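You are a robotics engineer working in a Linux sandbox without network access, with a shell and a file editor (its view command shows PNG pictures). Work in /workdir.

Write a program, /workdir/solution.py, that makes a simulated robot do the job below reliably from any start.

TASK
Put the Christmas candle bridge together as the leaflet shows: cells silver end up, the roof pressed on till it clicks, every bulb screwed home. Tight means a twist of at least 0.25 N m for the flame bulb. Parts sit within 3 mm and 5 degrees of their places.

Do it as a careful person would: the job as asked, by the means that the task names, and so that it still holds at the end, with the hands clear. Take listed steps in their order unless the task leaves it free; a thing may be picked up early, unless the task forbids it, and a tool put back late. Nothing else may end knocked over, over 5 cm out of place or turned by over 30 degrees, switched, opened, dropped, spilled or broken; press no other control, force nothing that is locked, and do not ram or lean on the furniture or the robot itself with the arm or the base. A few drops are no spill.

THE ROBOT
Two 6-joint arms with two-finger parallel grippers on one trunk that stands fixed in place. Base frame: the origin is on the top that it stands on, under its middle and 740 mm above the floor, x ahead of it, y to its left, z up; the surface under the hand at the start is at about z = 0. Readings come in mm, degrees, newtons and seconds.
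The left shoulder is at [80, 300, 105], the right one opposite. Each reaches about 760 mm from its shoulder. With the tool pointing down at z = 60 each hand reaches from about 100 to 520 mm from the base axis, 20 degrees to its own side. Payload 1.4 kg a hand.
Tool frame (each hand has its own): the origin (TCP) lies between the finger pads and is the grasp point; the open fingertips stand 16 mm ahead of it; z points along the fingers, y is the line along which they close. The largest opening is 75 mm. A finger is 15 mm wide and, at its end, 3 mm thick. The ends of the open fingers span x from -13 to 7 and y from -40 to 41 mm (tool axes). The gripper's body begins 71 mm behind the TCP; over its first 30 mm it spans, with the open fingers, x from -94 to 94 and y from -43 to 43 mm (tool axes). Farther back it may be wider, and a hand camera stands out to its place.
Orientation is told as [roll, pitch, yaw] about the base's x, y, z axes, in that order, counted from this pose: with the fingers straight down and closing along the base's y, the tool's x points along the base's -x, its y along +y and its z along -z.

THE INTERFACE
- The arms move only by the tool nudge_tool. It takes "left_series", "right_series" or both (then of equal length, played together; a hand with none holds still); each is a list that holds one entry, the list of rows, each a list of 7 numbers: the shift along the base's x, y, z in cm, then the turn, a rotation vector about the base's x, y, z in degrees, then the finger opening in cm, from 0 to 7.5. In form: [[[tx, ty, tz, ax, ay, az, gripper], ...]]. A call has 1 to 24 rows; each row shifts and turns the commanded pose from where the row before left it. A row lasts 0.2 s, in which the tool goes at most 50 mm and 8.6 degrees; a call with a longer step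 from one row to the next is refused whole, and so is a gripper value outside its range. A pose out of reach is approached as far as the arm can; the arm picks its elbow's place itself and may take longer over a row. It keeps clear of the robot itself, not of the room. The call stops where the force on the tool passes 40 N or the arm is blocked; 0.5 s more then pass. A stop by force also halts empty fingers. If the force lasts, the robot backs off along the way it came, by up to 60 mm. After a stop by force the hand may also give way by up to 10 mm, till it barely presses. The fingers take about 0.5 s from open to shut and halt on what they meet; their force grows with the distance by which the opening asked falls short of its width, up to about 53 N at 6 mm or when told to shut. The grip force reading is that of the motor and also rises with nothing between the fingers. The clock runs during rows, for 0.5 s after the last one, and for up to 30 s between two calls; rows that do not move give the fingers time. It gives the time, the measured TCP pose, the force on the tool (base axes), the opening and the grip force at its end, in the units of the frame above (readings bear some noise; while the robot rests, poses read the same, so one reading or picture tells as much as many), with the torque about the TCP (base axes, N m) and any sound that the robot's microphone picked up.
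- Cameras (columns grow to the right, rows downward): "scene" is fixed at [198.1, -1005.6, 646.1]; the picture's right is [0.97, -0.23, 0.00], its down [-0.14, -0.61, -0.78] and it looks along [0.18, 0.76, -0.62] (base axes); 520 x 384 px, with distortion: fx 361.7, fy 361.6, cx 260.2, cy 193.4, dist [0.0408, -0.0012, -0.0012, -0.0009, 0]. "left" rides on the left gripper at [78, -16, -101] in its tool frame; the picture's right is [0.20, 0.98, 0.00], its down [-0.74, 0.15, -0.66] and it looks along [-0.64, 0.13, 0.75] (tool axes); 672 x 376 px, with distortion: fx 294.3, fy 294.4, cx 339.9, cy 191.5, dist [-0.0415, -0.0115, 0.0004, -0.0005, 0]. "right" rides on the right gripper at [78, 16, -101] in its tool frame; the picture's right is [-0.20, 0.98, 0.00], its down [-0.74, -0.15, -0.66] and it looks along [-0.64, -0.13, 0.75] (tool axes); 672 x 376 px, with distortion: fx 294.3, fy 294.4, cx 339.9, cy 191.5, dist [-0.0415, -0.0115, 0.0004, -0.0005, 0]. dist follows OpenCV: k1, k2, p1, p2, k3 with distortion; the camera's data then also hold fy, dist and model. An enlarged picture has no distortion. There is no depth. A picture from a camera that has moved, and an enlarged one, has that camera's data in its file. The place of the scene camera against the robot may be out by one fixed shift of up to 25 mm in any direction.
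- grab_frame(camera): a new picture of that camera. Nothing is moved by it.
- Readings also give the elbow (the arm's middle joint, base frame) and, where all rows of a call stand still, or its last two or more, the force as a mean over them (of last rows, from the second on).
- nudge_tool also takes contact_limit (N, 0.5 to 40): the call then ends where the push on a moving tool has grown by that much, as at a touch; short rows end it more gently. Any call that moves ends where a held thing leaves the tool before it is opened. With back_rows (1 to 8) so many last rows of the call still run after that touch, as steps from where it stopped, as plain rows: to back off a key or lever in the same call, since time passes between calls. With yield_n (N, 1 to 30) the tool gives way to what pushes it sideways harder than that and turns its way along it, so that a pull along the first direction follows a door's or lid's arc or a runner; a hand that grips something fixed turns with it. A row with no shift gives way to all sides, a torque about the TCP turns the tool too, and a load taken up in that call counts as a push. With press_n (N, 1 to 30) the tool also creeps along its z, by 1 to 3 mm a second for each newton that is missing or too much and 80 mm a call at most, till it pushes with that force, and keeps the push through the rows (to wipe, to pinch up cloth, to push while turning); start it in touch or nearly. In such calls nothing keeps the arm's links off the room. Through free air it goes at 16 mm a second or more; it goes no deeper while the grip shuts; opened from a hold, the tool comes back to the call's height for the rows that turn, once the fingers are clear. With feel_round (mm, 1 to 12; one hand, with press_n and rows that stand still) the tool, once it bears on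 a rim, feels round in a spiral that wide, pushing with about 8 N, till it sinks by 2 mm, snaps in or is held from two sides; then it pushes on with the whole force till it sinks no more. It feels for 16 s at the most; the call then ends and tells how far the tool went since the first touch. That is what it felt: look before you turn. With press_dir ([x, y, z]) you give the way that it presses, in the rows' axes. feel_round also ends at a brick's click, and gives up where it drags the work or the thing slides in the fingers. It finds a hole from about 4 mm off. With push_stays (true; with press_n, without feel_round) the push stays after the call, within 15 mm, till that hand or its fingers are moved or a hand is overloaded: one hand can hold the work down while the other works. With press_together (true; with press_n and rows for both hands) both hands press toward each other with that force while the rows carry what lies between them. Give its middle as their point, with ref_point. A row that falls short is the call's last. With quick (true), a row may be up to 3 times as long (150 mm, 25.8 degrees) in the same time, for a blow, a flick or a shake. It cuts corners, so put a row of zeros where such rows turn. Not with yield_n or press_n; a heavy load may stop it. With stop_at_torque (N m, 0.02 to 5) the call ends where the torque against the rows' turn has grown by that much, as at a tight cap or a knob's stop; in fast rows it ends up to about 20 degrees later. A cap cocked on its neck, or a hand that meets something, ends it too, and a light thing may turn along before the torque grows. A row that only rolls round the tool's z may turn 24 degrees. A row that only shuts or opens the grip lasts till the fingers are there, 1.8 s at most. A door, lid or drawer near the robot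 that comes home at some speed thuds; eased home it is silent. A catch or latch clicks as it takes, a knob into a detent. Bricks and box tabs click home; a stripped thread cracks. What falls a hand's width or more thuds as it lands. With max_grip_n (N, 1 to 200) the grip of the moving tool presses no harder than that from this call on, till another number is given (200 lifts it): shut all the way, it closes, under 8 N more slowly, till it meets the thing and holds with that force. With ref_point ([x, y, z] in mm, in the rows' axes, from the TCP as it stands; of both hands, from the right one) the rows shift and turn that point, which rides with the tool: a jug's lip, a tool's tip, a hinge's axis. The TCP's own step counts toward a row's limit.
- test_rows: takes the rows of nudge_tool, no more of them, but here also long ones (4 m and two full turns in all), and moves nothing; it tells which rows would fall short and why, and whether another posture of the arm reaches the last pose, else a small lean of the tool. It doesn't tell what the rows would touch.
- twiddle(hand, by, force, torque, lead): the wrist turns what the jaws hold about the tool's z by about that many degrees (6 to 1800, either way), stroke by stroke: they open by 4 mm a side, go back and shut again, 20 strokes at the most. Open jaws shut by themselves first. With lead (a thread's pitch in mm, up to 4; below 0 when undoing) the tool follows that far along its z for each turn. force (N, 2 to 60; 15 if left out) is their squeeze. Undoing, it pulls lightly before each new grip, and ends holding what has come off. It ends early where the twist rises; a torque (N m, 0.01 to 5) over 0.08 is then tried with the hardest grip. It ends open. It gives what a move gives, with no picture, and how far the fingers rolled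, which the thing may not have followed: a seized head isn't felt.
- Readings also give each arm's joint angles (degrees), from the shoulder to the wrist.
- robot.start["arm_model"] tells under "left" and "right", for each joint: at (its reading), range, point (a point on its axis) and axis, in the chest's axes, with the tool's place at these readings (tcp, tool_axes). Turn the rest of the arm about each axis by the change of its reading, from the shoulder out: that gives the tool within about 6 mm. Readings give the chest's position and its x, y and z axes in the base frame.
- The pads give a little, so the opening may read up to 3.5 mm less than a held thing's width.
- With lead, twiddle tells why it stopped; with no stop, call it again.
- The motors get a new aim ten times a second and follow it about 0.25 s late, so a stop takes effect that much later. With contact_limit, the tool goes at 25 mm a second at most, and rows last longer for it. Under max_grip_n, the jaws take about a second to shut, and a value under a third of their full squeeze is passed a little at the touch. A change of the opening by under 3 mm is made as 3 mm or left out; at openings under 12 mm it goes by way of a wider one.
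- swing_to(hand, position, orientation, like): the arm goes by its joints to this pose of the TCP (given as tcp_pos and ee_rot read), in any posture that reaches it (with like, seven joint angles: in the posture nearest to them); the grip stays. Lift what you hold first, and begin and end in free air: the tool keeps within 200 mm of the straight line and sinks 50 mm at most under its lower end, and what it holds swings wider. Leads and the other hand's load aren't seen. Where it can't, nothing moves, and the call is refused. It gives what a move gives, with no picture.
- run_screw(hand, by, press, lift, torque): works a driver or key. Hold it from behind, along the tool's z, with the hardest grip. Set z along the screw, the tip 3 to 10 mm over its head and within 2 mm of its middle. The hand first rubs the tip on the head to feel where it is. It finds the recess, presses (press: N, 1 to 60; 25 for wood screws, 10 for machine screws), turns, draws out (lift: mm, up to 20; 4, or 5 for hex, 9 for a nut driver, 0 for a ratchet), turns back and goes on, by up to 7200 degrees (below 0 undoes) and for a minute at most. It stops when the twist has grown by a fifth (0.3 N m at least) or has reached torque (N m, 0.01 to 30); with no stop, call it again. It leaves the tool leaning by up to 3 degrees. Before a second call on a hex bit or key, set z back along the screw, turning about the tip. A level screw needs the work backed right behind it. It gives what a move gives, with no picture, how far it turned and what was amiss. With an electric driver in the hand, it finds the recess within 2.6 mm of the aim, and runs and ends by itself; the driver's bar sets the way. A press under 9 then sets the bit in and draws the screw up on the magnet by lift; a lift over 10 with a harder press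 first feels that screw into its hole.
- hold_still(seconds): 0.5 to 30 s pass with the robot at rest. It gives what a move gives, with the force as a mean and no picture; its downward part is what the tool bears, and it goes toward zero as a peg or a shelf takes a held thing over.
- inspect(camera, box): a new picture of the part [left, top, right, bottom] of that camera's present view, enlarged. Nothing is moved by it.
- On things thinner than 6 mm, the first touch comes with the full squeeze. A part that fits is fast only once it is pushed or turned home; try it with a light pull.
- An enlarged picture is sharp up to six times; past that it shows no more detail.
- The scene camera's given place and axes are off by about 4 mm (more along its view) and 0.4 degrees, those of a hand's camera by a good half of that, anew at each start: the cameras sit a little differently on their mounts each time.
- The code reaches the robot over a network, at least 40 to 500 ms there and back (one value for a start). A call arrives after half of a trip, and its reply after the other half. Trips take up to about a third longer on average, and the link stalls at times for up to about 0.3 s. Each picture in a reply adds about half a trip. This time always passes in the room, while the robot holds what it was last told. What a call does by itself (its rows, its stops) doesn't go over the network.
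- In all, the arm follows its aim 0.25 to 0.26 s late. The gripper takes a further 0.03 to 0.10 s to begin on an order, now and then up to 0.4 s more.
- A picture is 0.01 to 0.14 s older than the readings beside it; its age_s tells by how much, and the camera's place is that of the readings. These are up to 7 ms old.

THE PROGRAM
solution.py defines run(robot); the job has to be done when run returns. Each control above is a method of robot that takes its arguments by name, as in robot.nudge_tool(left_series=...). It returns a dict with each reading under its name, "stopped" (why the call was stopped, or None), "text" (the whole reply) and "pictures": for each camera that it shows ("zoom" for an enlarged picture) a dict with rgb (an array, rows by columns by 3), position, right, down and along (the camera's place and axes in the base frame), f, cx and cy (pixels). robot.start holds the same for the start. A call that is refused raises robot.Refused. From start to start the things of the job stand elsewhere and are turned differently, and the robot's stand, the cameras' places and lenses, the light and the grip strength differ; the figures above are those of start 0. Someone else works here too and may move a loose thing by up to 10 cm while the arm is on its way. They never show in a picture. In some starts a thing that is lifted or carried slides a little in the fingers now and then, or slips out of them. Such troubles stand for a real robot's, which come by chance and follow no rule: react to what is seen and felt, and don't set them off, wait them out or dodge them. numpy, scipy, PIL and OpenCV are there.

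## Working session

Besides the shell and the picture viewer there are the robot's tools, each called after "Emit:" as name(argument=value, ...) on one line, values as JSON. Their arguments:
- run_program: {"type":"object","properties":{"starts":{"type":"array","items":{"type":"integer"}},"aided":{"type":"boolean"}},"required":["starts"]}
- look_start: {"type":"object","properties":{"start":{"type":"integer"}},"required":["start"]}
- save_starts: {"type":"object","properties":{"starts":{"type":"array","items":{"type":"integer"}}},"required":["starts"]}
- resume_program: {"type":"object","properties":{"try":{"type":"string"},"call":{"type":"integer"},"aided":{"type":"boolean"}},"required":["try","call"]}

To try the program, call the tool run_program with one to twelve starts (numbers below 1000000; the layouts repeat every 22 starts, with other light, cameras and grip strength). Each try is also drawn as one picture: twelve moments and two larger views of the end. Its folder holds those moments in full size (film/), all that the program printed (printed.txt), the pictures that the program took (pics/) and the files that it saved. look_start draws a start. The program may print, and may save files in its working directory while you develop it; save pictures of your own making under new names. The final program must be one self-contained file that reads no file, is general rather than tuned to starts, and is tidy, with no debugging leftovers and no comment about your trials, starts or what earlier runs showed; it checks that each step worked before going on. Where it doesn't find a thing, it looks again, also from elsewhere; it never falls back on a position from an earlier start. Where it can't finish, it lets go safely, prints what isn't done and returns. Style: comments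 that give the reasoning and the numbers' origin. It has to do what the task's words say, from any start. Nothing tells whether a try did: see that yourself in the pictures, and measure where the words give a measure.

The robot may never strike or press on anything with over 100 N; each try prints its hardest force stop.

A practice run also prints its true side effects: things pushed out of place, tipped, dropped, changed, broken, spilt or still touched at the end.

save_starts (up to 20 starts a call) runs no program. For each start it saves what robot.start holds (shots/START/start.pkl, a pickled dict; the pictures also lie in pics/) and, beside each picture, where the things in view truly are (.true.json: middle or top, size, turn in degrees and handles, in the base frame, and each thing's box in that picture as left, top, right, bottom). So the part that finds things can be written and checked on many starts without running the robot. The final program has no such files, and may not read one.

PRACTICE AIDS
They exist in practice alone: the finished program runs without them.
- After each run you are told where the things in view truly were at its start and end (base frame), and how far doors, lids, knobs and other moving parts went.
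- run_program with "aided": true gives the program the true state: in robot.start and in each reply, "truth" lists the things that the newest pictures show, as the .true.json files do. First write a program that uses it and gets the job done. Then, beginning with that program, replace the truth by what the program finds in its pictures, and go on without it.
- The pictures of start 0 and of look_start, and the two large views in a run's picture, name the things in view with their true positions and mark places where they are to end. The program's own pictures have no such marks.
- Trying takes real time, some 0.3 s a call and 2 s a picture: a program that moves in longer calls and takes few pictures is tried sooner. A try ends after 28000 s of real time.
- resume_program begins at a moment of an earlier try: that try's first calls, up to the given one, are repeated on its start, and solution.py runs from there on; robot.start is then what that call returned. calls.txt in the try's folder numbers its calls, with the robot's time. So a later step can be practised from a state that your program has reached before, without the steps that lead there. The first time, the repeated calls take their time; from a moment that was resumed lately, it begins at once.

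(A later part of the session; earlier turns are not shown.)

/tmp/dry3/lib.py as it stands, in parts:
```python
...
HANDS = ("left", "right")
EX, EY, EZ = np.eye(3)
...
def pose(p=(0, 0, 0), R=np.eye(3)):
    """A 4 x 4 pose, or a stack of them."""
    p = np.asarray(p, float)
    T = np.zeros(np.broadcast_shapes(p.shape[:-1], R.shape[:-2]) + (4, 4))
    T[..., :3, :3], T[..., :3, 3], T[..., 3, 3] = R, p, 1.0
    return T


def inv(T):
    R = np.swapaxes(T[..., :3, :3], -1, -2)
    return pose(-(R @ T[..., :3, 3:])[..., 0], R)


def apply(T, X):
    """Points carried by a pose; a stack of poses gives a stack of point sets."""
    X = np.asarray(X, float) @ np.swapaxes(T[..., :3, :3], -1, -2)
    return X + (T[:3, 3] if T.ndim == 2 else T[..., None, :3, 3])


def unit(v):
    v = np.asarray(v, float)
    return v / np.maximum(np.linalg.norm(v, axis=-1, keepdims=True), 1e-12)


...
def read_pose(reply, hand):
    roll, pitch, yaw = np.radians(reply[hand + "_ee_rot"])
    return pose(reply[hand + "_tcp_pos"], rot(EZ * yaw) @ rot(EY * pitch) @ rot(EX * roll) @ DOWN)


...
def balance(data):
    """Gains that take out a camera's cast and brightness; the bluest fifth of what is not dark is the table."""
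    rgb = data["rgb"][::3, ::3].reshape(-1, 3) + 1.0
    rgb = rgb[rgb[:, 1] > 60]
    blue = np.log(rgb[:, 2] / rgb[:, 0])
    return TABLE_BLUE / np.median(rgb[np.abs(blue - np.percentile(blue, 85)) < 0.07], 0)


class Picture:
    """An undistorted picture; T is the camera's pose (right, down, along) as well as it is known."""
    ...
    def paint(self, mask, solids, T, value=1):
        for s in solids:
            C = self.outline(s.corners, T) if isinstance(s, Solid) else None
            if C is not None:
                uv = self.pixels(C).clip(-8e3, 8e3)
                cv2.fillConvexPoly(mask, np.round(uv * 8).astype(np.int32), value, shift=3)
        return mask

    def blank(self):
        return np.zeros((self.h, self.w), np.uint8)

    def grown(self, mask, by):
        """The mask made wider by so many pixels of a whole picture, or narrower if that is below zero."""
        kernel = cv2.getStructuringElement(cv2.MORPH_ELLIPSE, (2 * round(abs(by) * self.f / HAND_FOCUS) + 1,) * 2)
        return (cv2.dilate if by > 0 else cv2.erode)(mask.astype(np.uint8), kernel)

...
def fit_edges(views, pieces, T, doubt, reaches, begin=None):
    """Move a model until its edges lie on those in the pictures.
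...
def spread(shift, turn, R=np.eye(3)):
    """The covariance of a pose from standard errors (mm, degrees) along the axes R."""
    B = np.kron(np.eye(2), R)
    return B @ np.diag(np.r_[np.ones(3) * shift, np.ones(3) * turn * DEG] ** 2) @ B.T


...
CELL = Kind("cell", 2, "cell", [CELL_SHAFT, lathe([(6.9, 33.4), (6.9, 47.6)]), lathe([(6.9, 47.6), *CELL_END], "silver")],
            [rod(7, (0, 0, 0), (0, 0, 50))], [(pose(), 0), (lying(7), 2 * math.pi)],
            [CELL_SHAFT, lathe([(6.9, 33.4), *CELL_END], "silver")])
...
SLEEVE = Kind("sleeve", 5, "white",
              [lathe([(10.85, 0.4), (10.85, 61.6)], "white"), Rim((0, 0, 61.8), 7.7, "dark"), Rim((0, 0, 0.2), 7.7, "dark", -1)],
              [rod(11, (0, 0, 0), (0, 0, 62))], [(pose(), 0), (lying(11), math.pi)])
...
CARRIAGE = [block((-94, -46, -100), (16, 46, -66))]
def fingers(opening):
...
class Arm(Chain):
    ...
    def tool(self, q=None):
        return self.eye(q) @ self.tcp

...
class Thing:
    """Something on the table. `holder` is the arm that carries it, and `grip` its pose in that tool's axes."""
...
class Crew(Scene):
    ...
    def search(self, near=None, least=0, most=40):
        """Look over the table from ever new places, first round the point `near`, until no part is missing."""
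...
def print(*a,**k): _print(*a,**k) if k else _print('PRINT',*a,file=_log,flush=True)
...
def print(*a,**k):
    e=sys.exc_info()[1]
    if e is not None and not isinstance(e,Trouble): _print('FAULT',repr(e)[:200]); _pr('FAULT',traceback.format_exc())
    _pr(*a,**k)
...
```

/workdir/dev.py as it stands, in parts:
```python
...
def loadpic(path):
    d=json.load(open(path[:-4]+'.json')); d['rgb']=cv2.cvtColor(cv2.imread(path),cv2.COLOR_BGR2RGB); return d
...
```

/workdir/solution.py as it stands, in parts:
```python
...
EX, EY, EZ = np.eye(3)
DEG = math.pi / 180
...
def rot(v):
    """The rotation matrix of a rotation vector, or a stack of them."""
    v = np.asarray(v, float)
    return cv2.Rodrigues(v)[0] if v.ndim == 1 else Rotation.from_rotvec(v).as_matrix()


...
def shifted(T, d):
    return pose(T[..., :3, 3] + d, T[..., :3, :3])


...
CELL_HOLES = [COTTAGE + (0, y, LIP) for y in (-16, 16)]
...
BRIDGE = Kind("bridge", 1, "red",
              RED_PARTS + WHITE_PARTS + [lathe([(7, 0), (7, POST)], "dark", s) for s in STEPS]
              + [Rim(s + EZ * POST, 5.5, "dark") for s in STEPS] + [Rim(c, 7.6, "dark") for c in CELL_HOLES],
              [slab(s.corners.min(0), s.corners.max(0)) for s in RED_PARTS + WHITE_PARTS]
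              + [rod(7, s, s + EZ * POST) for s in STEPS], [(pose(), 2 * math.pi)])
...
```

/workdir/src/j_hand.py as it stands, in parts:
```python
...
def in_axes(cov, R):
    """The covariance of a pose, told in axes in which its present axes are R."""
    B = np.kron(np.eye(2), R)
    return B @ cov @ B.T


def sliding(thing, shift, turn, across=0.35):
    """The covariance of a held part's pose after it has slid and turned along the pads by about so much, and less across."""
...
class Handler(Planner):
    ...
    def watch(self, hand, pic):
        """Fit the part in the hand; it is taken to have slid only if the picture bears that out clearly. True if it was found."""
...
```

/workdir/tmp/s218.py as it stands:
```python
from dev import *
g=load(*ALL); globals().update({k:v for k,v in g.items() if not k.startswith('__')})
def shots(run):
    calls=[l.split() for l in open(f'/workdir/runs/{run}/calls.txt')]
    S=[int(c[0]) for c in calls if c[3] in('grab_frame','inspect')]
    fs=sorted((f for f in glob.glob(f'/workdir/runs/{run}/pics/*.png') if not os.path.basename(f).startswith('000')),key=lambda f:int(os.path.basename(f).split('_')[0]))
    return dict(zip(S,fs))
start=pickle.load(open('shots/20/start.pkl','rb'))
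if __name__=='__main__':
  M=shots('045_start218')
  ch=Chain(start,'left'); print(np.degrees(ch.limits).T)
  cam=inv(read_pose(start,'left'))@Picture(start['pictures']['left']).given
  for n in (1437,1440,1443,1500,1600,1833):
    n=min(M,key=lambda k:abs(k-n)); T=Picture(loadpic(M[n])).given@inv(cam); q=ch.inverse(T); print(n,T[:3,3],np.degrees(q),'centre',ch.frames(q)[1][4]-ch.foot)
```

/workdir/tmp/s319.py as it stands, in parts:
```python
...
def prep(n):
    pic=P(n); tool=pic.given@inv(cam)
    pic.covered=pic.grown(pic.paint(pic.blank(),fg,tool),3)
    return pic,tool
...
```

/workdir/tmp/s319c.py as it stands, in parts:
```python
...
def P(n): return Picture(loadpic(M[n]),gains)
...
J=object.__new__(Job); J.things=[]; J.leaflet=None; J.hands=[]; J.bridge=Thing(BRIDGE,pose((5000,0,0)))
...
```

```bash
cd /workdir && sed -i 's/for tilt,pt in .*/for tilt,pt in ((-12,(0,0,0)),(-15,(0,0,0)),(-10,(0,0,0)),(-15,(1,0,2)),(-18,(0,0,0))):/' tmp/s319c.py && cat >> tmp/s319c.py <<'E'
for n in (86,87,89):
    pic=P(n); tool=pic.given@inv(cam); pic.covered=pic.grown(pic.paint(pic.blank(),fingers(28)+CARRIAGE,tool),2)
    res=[]
    for up in (0,):
      for d in np.arange(0,80,4):
       for x in (-5,0,5):
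        C=pose(tool[:3,3]-(43+d)*EZ+x*unit(tool[:3,0]*(1,1,0)))
        f=fit_edges([(pic,[])],CELL.close if pic.enlarged else CELL.pieces,C,spread(8,(4,4,.01)),(16,12,8,5,3,2,2)); res.append(f)
    f=max(res,key=lambda f:f.hits); G=inv(tool)@f.T
    print(n,f.hits,f.total,f.T[:3,3].round(1),'tilt',np.degrees(f.T[:2,2]).round(1),np.degrees(np.arcsin(G[0,2])).round(1),apply(G,43*EZ).round(1),'tool',tool[:3,3].round(1))
E
./py tmp/s319c.py; sed -n 82,247p src/i_plan.py
```

```text
     60 86 0.7 -18.2 [0.1 0.5 1.5]
     56 84 0.67 -20.3 [-1.7  0.2  3.3]
     59 84 0.7 -24.8 [-4.1 -0.1  3.4]
     95 125 0.76 -15.9 [ 0.9 -0.1 13.3]
     106 137 0.77 -17.2 [ 3.3  0.  16. ]
     65 92 0.71 -21.3 [-0.9  0.2  4.9]
     59 86 0.69 -19.8 [-1.5  0.2  3. ]
-12 (0, 0, 0) 93 True -18.2 [0.1 0.5 1.5]
     56 88 0.64 -18.8 [0.1 0.5 1.9]
     66 96 0.69 -21.4 [0.3 0.4 5.2]
     70 96 0.73 -24.7 [-0.7  0.2  5.7]
     115 119 0.97 -23.6 [ 1.8  0.3 10.8]
-12 (0, 0, 0) 96 True -23.6 [ 1.8  0.3 10.8]
     62 89 0.7 -20.5 [0.2 0.5 1.8]
     61 86 0.71 -20.8 [-1.1  0.2  4.2]
     63 88 0.72 -22.0 [-2.3  0.   5.2]
     110 126 0.87 -18.9 [-0.1 -0.3 14.5]
     102 130 0.78 -21.4 [ 2.3  0.3 10.1]
     99 124 0.8 -17.0 [2.8 0.4 9.3]
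-15 (0, 0, 0) 93 True -18.9 [-0.1 -0.3 14.5]
     98 115 0.85 -19.1 [-0.  -0.3 14. ]
     115 120 0.96 -25.0 [-0.3 -0.2 14.2]
-15 (0, 0, 0) 96 True -25.0 [-0.3 -0.2 14.2]
     55 82 0.67 -16.5 [0.1 0.4 1.2]
     58 82 0.71 -21.9 [-2.9  0.1  1.6]
     55 84 0.65 -20.2 [-2.7  0.   3.2]
     91 121 0.75 -13.7 [ 1.4 -0.  12.7]
     93 132 0.7 -14.1 [ 3.6  0.1 15.1]
     98 125 0.78 -17.9 [2.7 0.3 9.5]
     92 121 0.76 -12.9 [3.4 0.4 8.6]
-10 (0, 0, 0) 93 True -13.7 [ 1.4 -0.  12.7]
     64 109 0.59 -13.9 [ 1.3 -0.  12.5]
     100 115 0.87 -19.8 [ 0.8  0.1 12.4]
     114 120 0.95 -24.5 [ 0.4  0.  13. ]
-10 (0, 0, 0) 96 True -24.5 [ 0.4  0.  13. ]
     64 91 0.7 -19.4 [0.9 0.5 3.4]
     67 93 0.72 -19.0 [0.1 0.2 6.2]
     68 97 0.7 -18.2 [-0.   0.1  8.3]
     132 132 1.0 -25.0 [-0.2 -0.3 14.3]
-15 (1, 0, 2) 93 True -25.0 [-0.2 -0.3 14.3]
     115 120 0.96 -25.0 [-0.2 -0.3 14.2]
     115 120 0.96 -25.0 [-0.1 -0.3 13.9]
-15 (1, 0, 2) 96 True -25.0 [-0.2 -0.3 14.2]
     64 88 0.73 -22.0 [-0.1  0.4  1.5]
     64 91 0.7 -20.4 [-0.7  0.2  4.8]
     64 92 0.7 -21.1 [-1.6  0.   6.1]
     132 132 1.0 -25.0 [-0.2 -0.3 14.3]
-18 (0, 0, 0) 93 True -25.0 [-0.2 -0.3 14.3]
     115 120 0.96 -25.0 [-0.2 -0.3 14.2]
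     115 120 0.96 -25.0 [-0.1 -0.3 13.9]
-18 (0, 0, 0) 96 True -25.0 [-0.2 -0.3 14.2]
86 48 51 [ 251.6 -802.2    8.5] tilt [-1.3  4. ] -24.2 [14.3  2.  42.8] tool [ 244.7 -795.7   96.1]
87 148 175 [ 251.8 -802.4    8. ] tilt [-0.9  3.7] -24.7 [14.   1.9 43.6] tool [ 244.7 -795.7   96.1]
89 155 179 [ 252.9 -801.4    8.9] tilt [-0.8  3.8] -25.1 [ 0.5  0.1 16.5] tool [ 246.1 -794.8   66.7]
class Planner(Crew):
    """Weighs holds and ways by one cost: 0 is easy, about 10 is barely possible."""
    DETOUR = 3.0  # what it costs to put a part down and take it again

    def __init__(self, robot):
        super().__init__(robot)
        self.mishaps = []  # the tool's poses at which taking a part has failed
        self.dead_ends = 0  # how often no way was found to a part for the present goal

    def margin(self):
        """The least room round the hand. Where there is no other way it may brush a thing: its model is on the large side."""
        return 0.8 - 0.9 * self.dead_ends

    def effort(self, hand, tools, rise, opening, room=None, plumb=False):
        """The cost of bringing the tool down to each of these poses: joints near their ends, tight spots, and slanting jaws.

        At the bridge the way has to be `plumb`, even at the end of the arm's reach."""
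        cost, heights = np.full(tools.shape[:-2], np.inf), np.linspace(0, rise, 3)[:, None, None]
        slant = np.abs(tools[..., 2, 1])
        which = np.nonzero((slant < 0.36 + 0.12 * self.dead_ends) & (tools[..., 2, 2] < 0.3))
        Q = hand.solve(shifted(tools[which], heights * EZ) if plumb else hand.above(tools[which], heights))
        leeway = hand.leeway(Q).min(0) / DEG
        ok = leeway > 2.5
        which, Q = tuple(i[ok] for i in which), Q[:, ok]
        cost[which] = (np.maximum(14 - leeway[ok], 0) / 6) ** 2 + (slant[which] / 0.12) ** 2
        if ok.any():
            checked = Q if room else Q[:1]
            clear = (room or Room(hand, [])).clearances(checked.reshape(-1, 6), hand_balls(hand.sign, opening))
            clear = clear.reshape(len(checked), ok.sum(), -1).min(0)
            tight = np.maximum(np.r_[np.full(clear.shape[1] - 1, 9.0), 3.0] - clear, 0)
            cost[which] += np.where(clear.min(1) > self.margin(), ((tight / 4.5) ** 2).sum(1), np.inf)
        return cost

    def fitting(self, hand, hold, goal, grips=None):
        """The cost of fitting the part with each hold, and the tool's poses at the end of it."""
        grips = hold.grips if grips is None else grips
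        tools = hold.tools(self.bridge.T @ goal.place, grips)
        effort = self.effort(hand, tools, goal.rise, hold.width + 8, self.room(hand), plumb=True)
        return effort + hold.awkwardness(grips)[:, None], tools

    def poses_of(self, thing, hold, skew=0.0):
        """The poses that a loose part may be taken to have, with its x axis down if it lies.

        With a skew, they are turned on the table: closing fingers turn a light part until it lies along them."""
        T, kind = thing.T, thing.kind
        if kind is not ROOF and T[2, 2] < 0.995:
            T = T @ pose(R=rot(EZ * math.atan2(-T[2, 1], -T[2, 0])))
        T = shifted(T, -min(lowest(kind, T), 0) * EZ)
        poses = [T]
        if kind is SLEEVE and T[2, 2] < 0.5:
            poses.append(turned(T, T[:3, 0] * math.pi, apply(T, kind.centre)))
        if skew:
            poses = [turned(T, EZ * skew * side, apply(T, hold.point)) for T in poses for side in (-1, 1)
                     if hold.liked is not None and (kind is ROOF or T[2, 2] < 0.5)]
        return np.array(poses).reshape(-1, 4, 4)

    def blockers(self, thing):
        """The loose parts that lie on this one or lean over it."""
        balls = thing.kind.balls_at(thing.T)
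        X = balls[:, :3] + np.array([10, 20, 35])[:, None, None] * EZ
        middle = apply(thing.T, thing.kind.centre)
        return [t for kind in PARTS for t in self.loose(kind) if t is not thing and apply(t.T, kind.centre)[2] > middle[2] + 3
                and Obstacles([(t.T @ T, half, r) for T, half, r in kind.prisms]).distances(X, balls[:, 3]).min() < -2.5]

    def free_poses(self, kind, rests, near=None):
        """Ninety ways for a part to lie on bare table in one of these rests, 45 mm from everything else; mostly `near` a point."""
        X = self.grid[np.min([np.linalg.norm(self.grid - hand.foot, axis=1) for hand in self.hands], 0) < 480]
        X = X[(np.abs(apply(inv(self.site), X)[:, :2] - TABLE.mean(0)) < np.ptp(TABLE, axis=0) / 2 - 70).all(1)]
        free = self.room(self.hands[0]).distances(X[:, None], np.zeros(1), 90).min(1)
        X, free = X[free > 45], free[free > 45]
        if near is None:  # where both arms reach, a part can change hands; such spots are few, so they are drawn more often
            odds = 1 + 12 * (np.max([np.linalg.norm(X - hand.foot, axis=1) for hand in self.hands], 0) < 520)
        else:
            odds = np.exp(-np.linalg.norm(X - near, axis=1) / 110)
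        odds = odds * (free / 90) ** 2
        poses = []
        for x, y, _ in self.rng.choice(X, 90, p=odds / odds.sum()):
            rest = rests[self.rng.integers(len(rests))]
            poses.append(on_table(x, y, self.rng.uniform(0, 2 * math.pi)) @ shifted(rest, -apply(rest, kind.centre) * (1, 1, 0)))
        return np.array(poses)

    def way_stations(self, goal):
        """Free poses on the table from which the goal can be served at once, and what that costs."""
        poses = self.free_poses(goal.kind, [rest for rest, _ in goal.kind.rests])
        fittings = [(hand, hold, self.fitting(hand, hold, goal)[0].min(1) + hold.cost)
                    for hand in self.hands for hold in HOLDS[goal.kind]]

        def onward(poses, checked):
            costs = [np.full(len(poses), np.inf)]
            for hand, hold, fitting in fittings:
                rows = fitting < fitting.min() + 4
                if rows.any():
                    tools = hold.tools(poses, hold.grips[rows])[:, :, ::1 + 2 * (goal.kind is DISH)]
                    effort = self.effort(hand, tools, RISE, hold.width + 12, self.room(hand) if checked else None)
                    costs.append((effort.min(2) + fitting[rows]).min(1))
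            return np.min(costs, 0)

        rough = onward(poses, False)
        poses = poses[rough < min(rough.min() + 3, 30)][:30]
        return poses, onward(poses, True)

    def laying(self, hand, hold, stations, grips):
        """The cost of going on by way of each station with each hold, and the tool's poses there."""
        poses, onward = stations
        tools = hold.tools(poses, grips)
        effort = self.effort(hand, shifted(tools, 2.5 * EZ), RISE, hold.width + 10, self.room(hand))  # it may drop the last bit
        return effort + onward[:, None, None] + self.DETOUR, tools

    def takings(self, things, afterwards, skew=0.0):
        """The best way to take one of the things: (cost, hand, thing, hold, the part's pose and the tool's in the thing's axes).

        afterwards(hand, hold, rows) gives the cost of going on with each of these rows of the hold."""
        best = (np.inf,)
        for hand in self.hands:
            for hold in HOLDS[things[0].kind]:
                found = []
                for thing in things:
                    poses = self.poses_of(thing, hold, skew)
                    tools = hold.tools(poses)
                    opening = min(hold.width + 12 + 25 * skew, 75)
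                    found.append((thing, poses, tools, self.effort(hand, tools, RISE, opening, self.room(hand, [thing]))))
                rows = np.any([np.isfinite(effort).any((0, 2)) for *_, effort in found], 0)
                later = np.full(len(rows), np.inf)
                if rows.any():
                    later[rows] = afterwards(hand, hold, rows)
                for thing, poses, tools, effort in found:
                    cost = effort + later[:, None] + hold.cost + (skew / (12 * DEG)) ** 2 + 0.3 * (hand in self.parked)
                    cost += thing.failures
                    for T in self.mishaps:  # so that what failed is tried another way, some 25 degrees or 15 mm off
                        cost += 3 * np.exp(-(((tools - T)[..., :3, :] / (0.6, 0.6, 0.6, 15)) ** 2).sum((-1, -2)))
                    if cost.size and cost.min() < best[0]:
                        k = np.unravel_index(cost.argmin(), cost.shape)
                        best = (cost[k], hand, thing, hold, inv(thing.T) @ poses[k[0]], inv(thing.T) @ tools[k])
        return best

    def choose(self, things, goal, at_once=True):
        """The best way to take one of the things for this goal, at once or by way of the table; and the stations weighed."""
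        best, stations = (np.inf,), None
        if at_once:
            best = self.takings(things, lambda hand, hold, rows: self.fitting(hand, hold, goal, hold.grips[rows])[0].min(1))
        for skew in np.radians([0, 12, 22, 32]):
            if best[0] < self.DETOUR + 2 + (skew / (12 * DEG)) ** 2:
                break
            stations = stations or self.way_stations(goal)
            other = self.takings(things, lambda hand, hold, rows: self.laying(hand, hold, stations, hold.grips[rows])[0]
                                 .min((0, 2), initial=np.inf), skew)
            best = min(best, other, key=lambda plan: plan[0])
        return best, stations

    def strokes(self, bulb, rise):
        """How to turn a bulb that stands in its socket: the hand, the row of SCREWING, its first column and the stroke's angle.

        Over the higher posts the fingers cannot point straight down, so the leaning hand goes round the bulb."""
        best = (np.inf,)
        for hand in self.hands:
            tools = SCREWING.tools(self.where(bulb))
            effort = worst = self.effort(hand, tools, rise, SCREWING.width + 10, self.room(hand, [bulb]), plumb=True)
            for count in range(1, 16):
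                worst = np.maximum(worst, np.roll(effort, count, 1))
                cost = 0.5 * worst + 40 / count + 0.3 * np.arange(len(effort))[:, None] + (hand in self.parked)
                cost += bulb.failures * self.rng.random(cost.shape)
                if cost.min() < best[0]:
                    best = (cost.min(), hand, *np.unravel_index(cost.argmin(), cost.shape), count * 10 * DEG)
        if len(best) == 1:
            raise Trouble("neither hand can turn the bulb")
        return best[1:]
```

```bash
cd /workdir && cat > tmp/s319d.py <<'E'
exec(open('tmp/s319.py').read().split("grip=None")[0])
print('bridge tilt in read frame',np.degrees(B[:3,2]))
G=pose(R=rot(EY*(24.3*DEG))@rot(EX*math.pi)); grip=shifted(G,np.array((0.8,0,12.4))-apply(G,43*EZ))
for n in (96,98,100,102,104,106,110):
    pic,tool=prep(n); C=tool@grip
    f=fit_edges([(pic,[(CELL.pieces,C)])],BRIDGE.close,B,spread(4,0.5),(16,12,8,5,3,2,2)); B=f.T
    mouth=B@pose(CELL_HOLES[1]); o=inv(mouth)@C
    bel=inv(tool)@mouth@pose((10 if n==96 else 3.5)*EZ)
    print(n,f.hits,f.total,np.degrees(B[:2,2]).round(1),'off',o[:3,3].round(1),'tilt',np.degrees(o[:2,2]).round(1),'believed: tilt',np.degrees(bel[:2,2]).round(1),'point',apply(bel,43*EZ).round(1))
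E
./py tmp/s319d.py; sed -n 84,96p runs/047_start319/calls.txt; diff runs/047_start319/solution.py solution.py && echo same
```

```text
[ 406.91 -292.14    0.  ] -0.20373065267194956 0.5853006839752197
[array([ 337.05, -307.89,   52.  ]), array([ 337.17, -275.89,   52.  ])] [ 339.02 -279.6   124.67]
396 460 [ 412.05 -290.85   -0.02]
bridge tilt in read frame [-1.1  -1.13 57.27]
96 275 301 [-1.2 -0.9] off [ 1.5  7.7 19.1] tilt [ -1.4 -11.7] believed: tilt [-12.4   1.5] point [ 3.6 -0.6 20.2]
98 250 299 [-1.9 -1. ] off [ 2.8  4.5 14.7] tilt [ -2.3 -11.7] believed: tilt [-12.4   2.4] point [ 7.2 -1.5 21.4]
100 223 235 [-1.1 -0.6] off [ 2.   5.4 13.2] tilt [ -2.8 -12. ] believed: tilt [-12.1   3. ] point [ 6.2 -0.3 20.1]
102 249 290 [-1.7 -0.8] off [ 2.4  6.9 11.3] tilt [ -1.9 -11.9] believed: tilt [-12.3   2.2] point [ 4.2 -1.2 18.6]
104 244 290 [-1.8 -0.9] off [ 2.3  6.9 11.1] tilt [ -1.8 -11.8] believed: tilt [-12.3   2.1] point [ 4.2 -1.1 18.4]
106 251 297 [-2. -1.] off [ 1.2  6.3 10.7] tilt [ -1.5 -11.7] believed: tilt [-12.4   1.8] point [ 4.6 -0.2 18. ]
110 185 211 [-0.9 -1.2] off [-0.6  5.1 -0.2] tilt [ -1.1 -11.5] believed: tilt [-12.6   1.3] point [3.2 1.6 7.2]
84 178.3 s inspect
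85 182.8 s nudge_tool
86 183.1 s grab_frame
87 183.7 s inspect
88 185.5 s nudge_tool
89 185.8 s inspect
90 187.2 s nudge_tool
91 189.2 s nudge_tool
92 191.0 s nudge_tool
93 191.2 s inspect
94 196.7 s nudge_tool
95 196.9 s grab_frame
96 197.7 s inspect
same
```

```bash
cd /workdir && cat > tmp/s319e.py <<'E'
exec(open('tmp/s319c.py').read().split("for tilt,pt in")[0])
rng=np.random.default_rng(0)
J.fit=fit0
for k in range(24):
    tilt=-25+rng.normal()*4; pt=np.array((0.5,0,12.2))+rng.normal(size=3)*(2,0.5,2.5)
    th=Thing(CELL,pose()); G=pose(R=rot(EY*(tilt*DEG)*-1)@rot(EX*math.pi)); th.grip=shifted(G,np.array(pt)-apply(G,43*EZ))
    th.hold=types.SimpleNamespace(point=43*EZ,width=14); th.grip_doubt=sliding(th,1.0,3); s=f'{tilt:.1f} {pt.round(1)}'
    for n in (93,):
        pic,tool=prep(n); h=types.SimpleNamespace(load=th,tool=lambda:tool); th.holder=h
        r=J.watch(h,pic); s+=f' | {r} {np.degrees(np.arcsin(th.grip[0,2])).round(1)} {apply(th.grip,43*EZ).round(1)}'
    print(s)
J.fit=fit
print('from the wrong belief')
th=Thing(CELL,pose()); G=pose(R=rot(EY*(12.4*DEG))@rot(EX*math.pi)); th.grip=shifted(G,np.array((3.6,0,20.2))-apply(G,43*EZ))
th.hold=types.SimpleNamespace(point=43*EZ,width=14); th.grip_doubt=sliding(th,.5,1)
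for n in (93,96,98,106):
    pic,tool=prep(n); h=types.SimpleNamespace(load=th,tool=lambda:tool); th.holder=h; g=th.grip
    r=J.watch(h,pic); print(n,r,np.degrees(np.arcsin(th.grip[0,2])).round(1),apply(th.grip,43*EZ).round(1)); th.grip=g
E
./py tmp/s319e.py
```

```text
-24.5 [ 0.2  0.3 12.5] | True -24.5 [ 0.5 -0.1 13.2]
-27.1 [ 1.2  0.7 14.6] | True -24.8 [ 0.1 -0.2 13.9]
-27.8 [-2.  -0.3 12.3] | True -25.0 [-0.2 -0.3 14.2]
-34.3 [ 0.1 -0.6 10.4] | True -24.5 [ 0.5 -0.2 13.1]
-27.2 [-0.1  0.2 14.8] | True -25.1 [-0.3 -0.3 14.5]
-25.5 [ 3.2 -0.3 13.1] | True -24.4 [ 0.6 -0.1 13. ]
-21.4 [ 0.7 -0.4  9.9] | True -23.9 [ 1.3  0.  11.8]
-26.8 [ 0.9 -0.5 11.7] | True -24.5 [ 0.5 -0.2 13.1]
-25.6 [ 1.6  0.1 13.1] | True -24.5 [ 0.4 -0.1 13.3]
-27.6 [ 0.2  0.4 15.9] | True -25.2 [-0.5 -0.3 14.7]
-30.0 [ 3.5  0.7 14.2] | True -17.1 [ 3.7  0.2 14.9]
-23.9 [-0.1  0.7 17.1] | True -25.3 [-0.6 -0.3 15. ]
-17.8 [3.1 0.2 9.2] | True -23.1 [2.4 0.3 9.9]
-25.0 [ 1.8 -0.6 13.2] | True -24.7 [ 0.2 -0.2 13.6]
-23.3 [ 1.9 -0.6 10.5] | True -24.0 [ 1.2 -0.  12. ]
-26.7 [-1.8  0.9 11. ] | True -24.3 [ 0.8  0.  12.7]
-23.7 [-0.   0.8 15.5] | True -25.0 [-0.3 -0.2 14.4]
-22.5 [-3.9  0.  13.9] | True -19.9 [-0.9 -0.4 15.5]
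-21.0 [-0.7  0.9  8.9] | True -24.2 [ 0.9  0.  12.5]
-27.6 [ 2.4  0.  17.2] | True -14.0 [ 4.  -0.1 19.1]
-24.2 [-0.8 -0.2  9.5] | True -24.0 [ 1.2  0.  12. ]
-30.1 [ 1.8  0.3 15.4] | True -25.0 [-0.2 -0.3 14.3]
-28.0 [ 3.9 -0.1 16.1] | True -12.9 [ 4.6 -0.1 19.4]
-26.7 [-1.   0.1 14.8] | True -25.2 [-0.5 -0.3 14.7]
from the wrong belief
     114 144 0.79 -13.2 [ 4.  -0.2 20.2]
     115 144 0.8 -13.0 [ 4.5 -0.1 19.5]
     116 144 0.81 -12.9 [ 4.5 -0.1 19.5]
     95 145 0.66 -6.8 [ 6.8 -0.1 24.1]
     74 174 0.43 -23.1 [10.1 -0.2 34.4]
     114 144 0.79 -12.9 [ 4.5 -0.1 19.5]
     114 144 0.79 -12.9 [ 4.5 -0.1 19.5]
93 True -13.2 [ 4.  -0.2 20.2]
     76 138 0.55 -13.3 [ 3.9 -0.2 20.1]
     95 140 0.68 -12.5 [ 5.5 -0.1 17.6]
     101 140 0.72 -12.7 [ 5.1 -0.  18.2]
     102 153 0.67 -15.5 [ 6.8 -0.  23.1]
     70 139 0.5 -1.8 [12.9  0.1 30.9]
     85 144 0.59 -16.7 [ 4.9 -0.1 18.3]
     92 139 0.66 -12.2 [ 5.6 -0.  17.9]
96 True -12.5 [ 5.5 -0.1 17.6]
     51 135 0.38 -12.9 [ 4.  -0.1 19.8]
     97 137 0.71 -12.7 [ 5.2 -0.  18.2]
     95 135 0.7 -12.0 [ 5.4  0.1 18.8]
     87 151 0.58 -16.8 [ 6.4  0.  23.3]
     69 141 0.49 -6.0 [11.8  0.  31.9]
     91 140 0.65 -15.2 [ 4.8 -0.  18.5]
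     86 135 0.64 -12.1 [ 5.4 -0.  18.4]
98 True -12.7 [ 5.2 -0.  18.2]
     62 142 0.44 -13.1 [ 4.  -0.1 20. ]
     104 144 0.72 -15.5 [ 5.2 -0.  18.5]
     111 145 0.77 -15.4 [ 5.  -0.  19.2]
     97 147 0.66 -9.9 [ 7.4  0.  21.9]
     80 156 0.51 -10.0 [10.8  0.  30.4]
     104 144 0.72 -15.5 [ 5.2 -0.  18.7]
     104 144 0.72 -15.2 [ 5.2 -0.  18.9]
106 True -15.5 [ 5.2 -0.  18.5]
```

```bash
cd /workdir && nproc && cat > tmp/held.py <<'E'
from s218 import *
import types,re,multiprocessing as mp
cams={h:inv(read_pose(start,h))@Picture(start['pictures'][h]).given for h in HANDS}
def prep(run,f,hand,gapv):
    gains=balance(loadpic(f'runs/{run}/pics/000_{hand}.png'))
    pic=Picture(loadpic(f),gains); tool=pic.given@inv(cams[hand])
    pic.covered=pic.grown(pic.paint(pic.blank(),fingers(gapv)+CARRIAGE,tool),2)
    return pic,tool
def cases():
    out=[]
    for d in sorted(glob.glob('runs/04[1-6]*/dev.txt')):
        run=d.split('/')[1]
        try: M=shots(run)
        except Exception: continue
        last=None
        for l in open(d):
            m=re.search(r'take (cell|sleeve) (left|right) .* lean (-?\d+) w (\d+) h ([\d.]+)',l)
            if m: last=m.groups()
            elif ' take ' in l: last=None
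            m=re.search(r'\[(\d+)\]\s+taken .*gap ([\d.]+)',l)
            if m and last and int(last[3])<30 and int(m.group(1)) in M:
                out.append((run,M[int(m.group(1))],last[1],float(m.group(2)),last[0],int(last[2]),float(last[4])))
    return out
def truth(c):
    run,f,hand,gapv,kind,lean,h=c; K=CELL if kind=='cell' else SLEEVE
    pic,tool=prep(run,f,hand,gapv); res=[]
    for tilt in (lean-8,lean,lean+8):
        for z in (2,6,10,14,18):
            G=pose(R=rot(EY*(tilt*DEG))@rot(EX*math.pi)); G=shifted(G,z*EZ-apply(G,h*EZ))
            r=fit_edges([(pic,[])],K.close,tool@G,in_axes(spread((3,1,3),(1,6,0.1)),tool[:3,:3]),(12,8,5,3,2,2)); res.append(r)
    r=max(res,key=lambda r:r.hits-0.6*r.total); G=inv(tool)@r.T
    return c,G,r.hits,r.total
if __name__=='__main__':
    C=cases(); print(len(C))
    C.append(('047_start319',shots('047_start319')[93],'right',12.9,'cell',25,43.))
    R=mp.Pool().map(truth,C)
    for c,G,hits,total in R: print(c[0],c[4],c[5],c[6],hits,total,round(hits/max(total,1),2),np.degrees(np.arctan2(-G[0,2],-G[2,2])).round(1),apply(G,c[6]*EZ).round(1))
    pickle.dump(R,open('tmp/held.pkl','wb'))
E
time ./py tmp/held.py
```

```text
2
8
046_start217 cell 15 43.0 100 104 0.96 14.1 [-0.2  0.3  8.4]
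046_start217 cell 10 43.0 118 129 0.91 11.0 [ 0.2  1.8 14.8]
046_start218 cell 5 43.0 92 104 0.88 4.6 [0.1 2.9 6.8]
046_start218 cell 0 43.0 96 100 0.96 -0.3 [1.8 2.8 6.8]
046_start220 cell 5 43.0 88 113 0.78 -3.4 [ 1.4  3.4 11.5]
046_start220 cell 5 43.0 121 128 0.95 6.0 [-1.4  2.6 16.2]
046_start222 cell 10 43.0 128 139 0.92 10.5 [ 0.9 -3.7 12.5]
046_start222 cell 10 43.0 106 108 0.98 9.8 [-0.1 -0.2 11.5]
047_start319 cell 25 43.0 132 132 1.0 25.3 [-0.6 -0.4 15. ]
real	0m1.262s
user	0m1.758s
sys	0m0.088s
```

```bash
cd /workdir && for d in runs/04*; do echo $d $(ls $d/pics 2>/dev/null | wc -l) $(ls $d/dev.txt 2>/dev/null); done; grep -h -A8 "take sleeve" runs/046_start217/dev.txt | cut -c1-150 | head -30; df -h /workdir | tail -1
```

```text
runs/040_start64 100 runs/040_start64/dev.txt
runs/041_start91 224 runs/041_start91/dev.txt
runs/041_start92 164 runs/041_start92/dev.txt
runs/042_start102 904 runs/042_start102/dev.txt
runs/042_start107 890 runs/042_start107/dev.txt
runs/042_start108 972 runs/042_start108/dev.txt
runs/042_start123 978 runs/042_start123/dev.txt
runs/043_start100 832 runs/043_start100/dev.txt
runs/043_start105 842 runs/043_start105/dev.txt
runs/043_start106 880 runs/043_start106/dev.txt
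runs/043_start112 894 runs/043_start112/dev.txt
runs/044_start200 822
runs/044_start206 996
runs/044_start209 906
runs/045_start211 944
runs/045_start214 812
runs/045_start217 866
runs/045_start218 1342
runs/046_start217 872 runs/046_start217/dev.txt
runs/046_start218 1008 runs/046_start218/dev.txt
runs/046_start220 848 runs/046_start220/dev.txt
runs/046_start222 1132 runs/046_start222/dev.txt
runs/047_start309 1080
runs/047_start319 1400
runs/047_start325 796
runs/047_start328 1160
[396] take sleeve left [344.0, 311.0, -0.0] tilt 0 lean 40 w 21.6 h 45.0
[405]   SLID [-1.1, 1.0, 2.5, -0.7, -2.1, 0.6]
[405]   taken [-2.3, 1.0, 2.7, -0.8, -2.6, 0.5] 99/120 F[0.6, 0.4, -2.4] M[0.0, -0.03, 0.04] gap 19.8 gf 22.6  
[405] lay [229.0, 172.0, 55.0]
[410]   press 3 (7,)  F[1.0, 0.9, 4.3] M[0.06, -0.01, 0.04] gap 19.8 gf 22.2  
[413] choose sleeve 1 5 cost 0.2 
[413] take sleeve left [477.0, 172.0, -0.0] tilt 0 lean 40 w 21.6 h 45.0
[422]   taken [-0.8, 0.6, 0.5, -0.3, -0.6, 0.5] 121/124 F[0.9, -0.3, -1.2] M[-0.01, -0.06, -0.05] gap 20.5 gf 22.3  
[422] thread sleeve 1 lean 39
[425]   sight [-1.3, -1.8, 10.6] tilt [0.0, 0.1] 74/85 154/214 
[427]   sight [-1.3, -0.0, 4.5] tilt [0.4, -0.6] 68/89 142/194 
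[429]   sight [-0.2, -0.8, 2.7] tilt [0.4, -0.6] 73/91 144/192 
[431]   sight [1.0, -0.9, 3.0] tilt [0.4, -0.6] 63/85 138/190 
[433]   sight [0.9, -0.7, 2.9] tilt [0.5, -0.7] 70/85 154/189 
[434]   swing [-0.3, 0.6, -2.1] tilt [0.9, -1.1] F[-0.3, 0.3, 0.8] M[-0.02, 0.0, 0.0] gap 20.5 gf 22.2  
--
[442] take sleeve left [243.0, -56.0, 0.0] tilt 0 lean 35 w 21.6 h 45.0
[451]   taken [-0.3, 0.2, -0.6, -0.1, -0.4, 0.1] 109/116 F[-1.0, 0.2, -1.4] M[-0.01, -0.01, -0.04] gap 20.5 gf 21.8  
[451] thread sleeve 5 lean 35
[454]   sight [-0.3, 0.1, 10.3] tilt [-0.2, 0.3] 86/86 161/199 
[456]   sight [-0.3, 0.6, 4.6] tilt [0.5, -0.2] 83/83 163/210 
[458]   sight [1.8, 1.2, 3.0] tilt [0.7, -0.3] 82/82 161/213 
[460]   sight [1.6, 1.5, 3.1] tilt [0.8, -0.3] 80/80 163/211 
[462]   sight [-1.1, 0.6, 1.7] tilt [1.1, -0.5] 94/94 154/200 
[464]   sight [-0.2, 0.1, 2.8] tilt [1.0, -0.3] 92/92 158/201 
--
[478] take sleeve left [442.0, 515.0, 0.0] tilt 0 lean 35 w 21.6 h 45.0
[487]   taken [-1.3, -0.1, -1.0, 0.2, -0.3, -0.2] 113/113 F[0.2, -0.5, -2.1] M[0.08, 0.05, 0.03] gap 20.5 gf 22.0  
[487] thread sleeve 2 lean 35
[490]   sight [0.4, -1.2, 9.3] tilt [0.1, 0.0] 74/83 201/257 
/dev/vda        252G   16G   66G  20% /
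```

```bash
cd /workdir && grep -h -m3 "take cell" runs/042_start102/dev.txt runs/043_start100/dev.txt; sed -i 's/w (\\d+) h/w ([\\d.]+) h/; s/int(last\[3\])<30/float(last[3])<30/' tmp/held.py && python3 - <<'E'
s=open('/workdir/tmp/held.py').read()
s=s.replace("""m=re.search(r'take (cell|sleeve) (left|right) .* lean (-?\\d+) w ([\\d.]+) h ([\\d.]+)',l)
            if m: last=m.groups()""","""m=re.search(r'take (cell|sleeve) (left|right) .* lean (-?\\d+) w ([\\d.]+)(?: h ([\\d.]+))?',l)
            if m: last=m.groups()[:4]+(m.group(5) or (43 if m.group(1)=='cell' else 45),)""")
open('/workdir/tmp/held.py','w').write(s)
E
./py tmp/held.py
```

```text
[50] take cell left [273.0, 39.0, 0.0] tilt 0 lean 10 w 14
[78] take cell left [233.0, -39.0, 0.0] tilt 0 lean 10 w 14
[46] take cell right [246.0, -202.0, 0.0] tilt 0 lean 5 w 14
[83] take cell right [188.0, -310.0, 0.0] tilt 0 lean 5 w 14
100
041_start91 cell 10 43.0 85 97 0.88 9.3 [1.4 0.5 5.8]
041_start91 cell 20 43.0 105 123 0.85 17.6 [ 0.1  1.9 10.3]
041_start91 cell 10 43.0 89 101 0.88 8.6 [1.9 0.5 7.2]
041_start92 cell 5 43.0 99 106 0.93 4.4 [ 0.1 -2.5  9.9]
041_start92 cell 5 43.0 81 90 0.9 0.8 [ 0.1 -2.2  7.6]
042_start102 cell 10 43.0 96 131 0.73 7.7 [4.4 3.4 4.1]
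042_start102 cell 10 43.0 44 98 0.45 3.7 [11.2  0.6 -8.9]
042_start102 sleeve 40 45.0 127 152 0.84 40.8 [-1.1  4.9 11.5]
042_start102 sleeve 35 45.0 133 147 0.9 38.1 [-2.4  5.5 10.2]
042_start102 sleeve 35 45.0 119 146 0.82 36.6 [-3.1  4.9  8.7]
042_start102 sleeve 35 45.0 154 176 0.88 31.2 [2.5 4.3 7.7]
042_start102 sleeve -45 45.0 54 94 0.57 -35.3 [ 0.   1.8 10.8]
042_start102 sleeve 35 45.0 135 175 0.77 29.7 [1.9 4.2 6.2]
042_start107 cell 15 43.0 99 99 1.0 13.4 [-0.9 -0.7  6.2]
042_start107 cell 10 43.0 104 115 0.9 9.0 [ 3.4 -0.7  9. ]
042_start107 sleeve 40 45.0 112 117 0.96 41.2 [-2.2 -0.8  7.6]
042_start107 sleeve 35 45.0 102 106 0.96 33.6 [-1.3 -0.8  3.2]
042_start107 sleeve 35 45.0 105 108 0.97 32.6 [-0.  -0.9  2.4]
042_start107 sleeve 35 45.0 113 113 1.0 33.9 [ 0.2 -0.6  5.1]
042_start107 sleeve -55 45.0 108 108 1.0 -57.2 [-0.7 -0.6  7.5]
042_start107 sleeve 35 45.0 109 109 1.0 31.9 [ 0.5 -1.   3.2]
042_start108 cell 5 43.0 94 103 0.91 4.2 [-2.5  2.  10. ]
042_start108 cell 0 43.0 91 95 0.96 -4.5 [-1.6  1.9 12.3]
042_start108 sleeve 35 45.0 110 110 1.0 33.6 [-2.2  1.9  6.4]
042_start108 sleeve 35 45.0 145 148 0.98 32.0 [-0.5  2.   6.5]
042_start108 sleeve 35 45.0 109 110 0.99 36.0 [-4.2  1.7  7.7]
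042_start108 sleeve 50 45.0 123 123 1.0 49.2 [-4.4  2.1  8. ]
042_start108 sleeve 0 45.0 114 116 0.98 -3.9 [-2.5  1.9  6.7]
042_start108 sleeve 35 45.0 89 127 0.7 36.5 [ 2.2  1.7 14.5]
042_start108 sleeve 55 45.0 123 123 1.0 52.8 [-2.2  1.9  9.9]
042_start123 cell 5 43.0 83 89 0.93 2.4 [0.  0.9 6.6]
042_start123 cell 5 43.0 89 91 0.98 3.6 [1.  0.8 6.5]
042_start123 sleeve 35 45.0 113 113 1.0 34.9 [3.1 0.7 1.6]
042_start123 sleeve 35 45.0 137 152 0.9 31.9 [-1.4 -1.1  7.9]
042_start123 sleeve 55 45.0 125 125 1.0 53.4 [2.5 1.1 3.6]
042_start123 sleeve 55 45.0 125 125 1.0 54.4 [2.2 0.9 2.7]
042_start123 sleeve -55 45.0 101 112 0.9 -56.3 [-2.8 -0.6 11.8]
042_start123 sleeve 35 45.0 136 146 0.93 31.3 [3.  1.2 0.5]
043_start100 cell 5 43.0 100 100 1.0 2.4 [-2.1  0.7 11.5]
043_start100 cell 5 43.0 95 102 0.93 1.3 [-0.7  0.7 12. ]
043_start100 sleeve 35 45.0 118 119 0.99 33.9 [-0.1  0.5 11.4]
043_start100 sleeve 45 45.0 141 141 1.0 46.8 [ 4.8  0.7 14.6]
043_start100 sleeve 50 45.0 117 122 0.96 45.5 [-1.8 -1.4  9.3]
043_start100 sleeve 35 45.0 115 115 1.0 34.0 [-2.5 -1.1  9.9]
043_start100 sleeve -55 45.0 112 113 0.99 -56.9 [-3.7 -1.  12.8]
043_start100 sleeve 40 45.0 115 117 0.98 38.3 [-4.4 -0.8 12.8]
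043_start105 cell 5 43.0 71 100 0.71 -2.1 [-0.2  3.8  5.4]
043_start105 cell 20 43.0 76 138 0.55 13.3 [-0.5  2.3 18.3]
043_start105 sleeve 35 45.0 109 116 0.94 36.6 [-1.7  3.3  4.7]
043_start105 sleeve 35 45.0 109 113 0.96 33.1 [-0.3  3.5  3.7]
043_start105 sleeve 35 45.0 113 115 0.98 33.5 [0.7 3.4 5.1]
043_start105 sleeve 55 45.0 120 122 0.98 54.0 [-0.8  3.4  5.7]
043_start105 sleeve 40 45.0 95 119 0.8 39.8 [ 2.9  3.4 12.2]
043_start106 cell 10 43.0 96 97 0.99 8.8 [-2.5  2.4 10. ]
043_start106 cell -5 43.0 68 72 0.94 -10.8 [-0.6  2.1  8.3]
043_start106 sleeve 35 45.0 120 144 0.83 35.7 [-4.7  3.   8.7]
043_start106 sleeve 35 45.0 129 144 0.9 33.3 [-2.3  2.7  5.5]
043_start106 sleeve 35 45.0 112 113 0.99 34.5 [-1.8  2.3  6.7]
043_start106 sleeve 35 45.0 126 147 0.86 36.9 [-3.1  2.8  6.9]
043_start106 sleeve -55 45.0 112 117 0.96 -55.6 [-1.   2.4  8.5]
043_start106 sleeve 35 45.0 133 147 0.9 34.0 [-1.6  2.8  7.6]
043_start112 cell 10 43.0 102 103 0.99 8.7 [-1.5 -0.9 10.2]
043_start112 cell 10 43.0 118 123 0.96 8.4 [ 3.9  1.9 10.2]
043_start112 sleeve 40 45.0 119 119 1.0 39.2 [-2.1 -0.9 10.3]
043_start112 sleeve 35 45.0 108 108 1.0 34.9 [-2.3 -0.8  5.2]
043_start112 sleeve 35 45.0 145 151 0.96 31.0 [-0.9 -1.   5.7]
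043_start112 sleeve 45 45.0 121 122 0.99 44.7 [0.9 1.9 6.5]
043_start112 sleeve 55 45.0 125 125 1.0 54.6 [-1.3 -1.   9.2]
043_start112 sleeve 35 45.0 105 109 0.96 35.4 [-2.6 -0.9  7.9]
046_start217 cell 15 43.0 100 104 0.96 14.1 [-0.2  0.3  8.4]
046_start217 cell 10 43.0 118 129 0.91 11.0 [ 0.2  1.8 14.8]
046_start217 sleeve 40 45.0 119 119 1.0 39.7 [-1.8  0.6 10.3]
046_start217 sleeve 40 45.0 120 121 0.99 44.0 [-2.5  0.8 10.8]
046_start217 sleeve 35 45.0 110 113 0.97 35.4 [-0.9  0.4  5.8]
046_start217 sleeve 35 45.0 111 111 1.0 36.6 [-2.7  0.6  6.6]
046_start217 sleeve 35 45.0 113 115 0.98 35.8 [-1.1  0.7  7.6]
046_start217 sleeve -55 45.0 112 112 1.0 -55.0 [-0.1  0.4  9.9]
046_start217 sleeve 35 45.0 143 151 0.95 32.5 [0.9 0.2 7. ]
046_start218 cell 5 43.0 92 104 0.88 4.6 [0.1 2.9 6.8]
046_start218 cell 0 43.0 96 100 0.96 -0.3 [1.8 2.8 6.8]
046_start218 sleeve 35 45.0 109 109 1.0 33.1 [1.5 3.  0.7]
046_start218 sleeve 35 45.0 106 107 0.99 33.5 [0.6 2.8 2.4]
046_start218 sleeve 45 45.0 109 120 0.91 42.9 [0.7 2.8 5.3]
046_start218 sleeve 50 45.0 126 127 0.99 47.1 [ 0.5 -0.6  8. ]
046_start218 sleeve 0 45.0 119 119 1.0 -0.3 [0.1 2.7 3. ]
046_start218 sleeve 35 45.0 110 110 1.0 33.5 [1.6 3.1 1.4]
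046_start220 cell 5 43.0 88 113 0.78 -3.4 [ 1.4  3.4 11.5]
046_start220 cell 5 43.0 121 128 0.95 6.0 [-1.4  2.6 16.2]
046_start220 sleeve 35 45.0 117 119 0.98 33.9 [-1.4  2.7 10.7]
046_start220 sleeve 35 45.0 138 162 0.85 34.5 [-0.2  2.7 10.8]
046_start220 sleeve 35 45.0 123 123 1.0 36.4 [-1.4  2.6 12.1]
046_start220 sleeve 35 45.0 122 123 0.99 35.6 [-1.3  2.6 10.4]
046_start220 sleeve 35 45.0 118 120 0.98 35.0 [-1.3  2.8 10.2]
046_start222 cell 10 43.0 128 139 0.92 10.5 [ 0.9 -3.7 12.5]
046_start222 cell 10 43.0 106 108 0.98 9.8 [-0.1 -0.2 11.5]
046_start222 sleeve 40 45.0 142 147 0.97 40.3 [-0.9 -3.5 14.5]
046_start222 sleeve 35 45.0 123 123 1.0 35.2 [-0.1 -3.9  5.8]
046_start222 sleeve 35 45.0 121 123 0.98 35.7 [ 1.3 -3.9  5.3]
046_start222 sleeve 45 45.0 131 136 0.96 43.6 [ 3.8 -0.4 14.7]
046_start222 sleeve 55 45.0 143 147 0.97 54.3 [ 4.4 -4.2  9. ]
047_start319 cell 25 43.0 132 132 1.0 25.3 [-0.6 -0.4 15. ]
```

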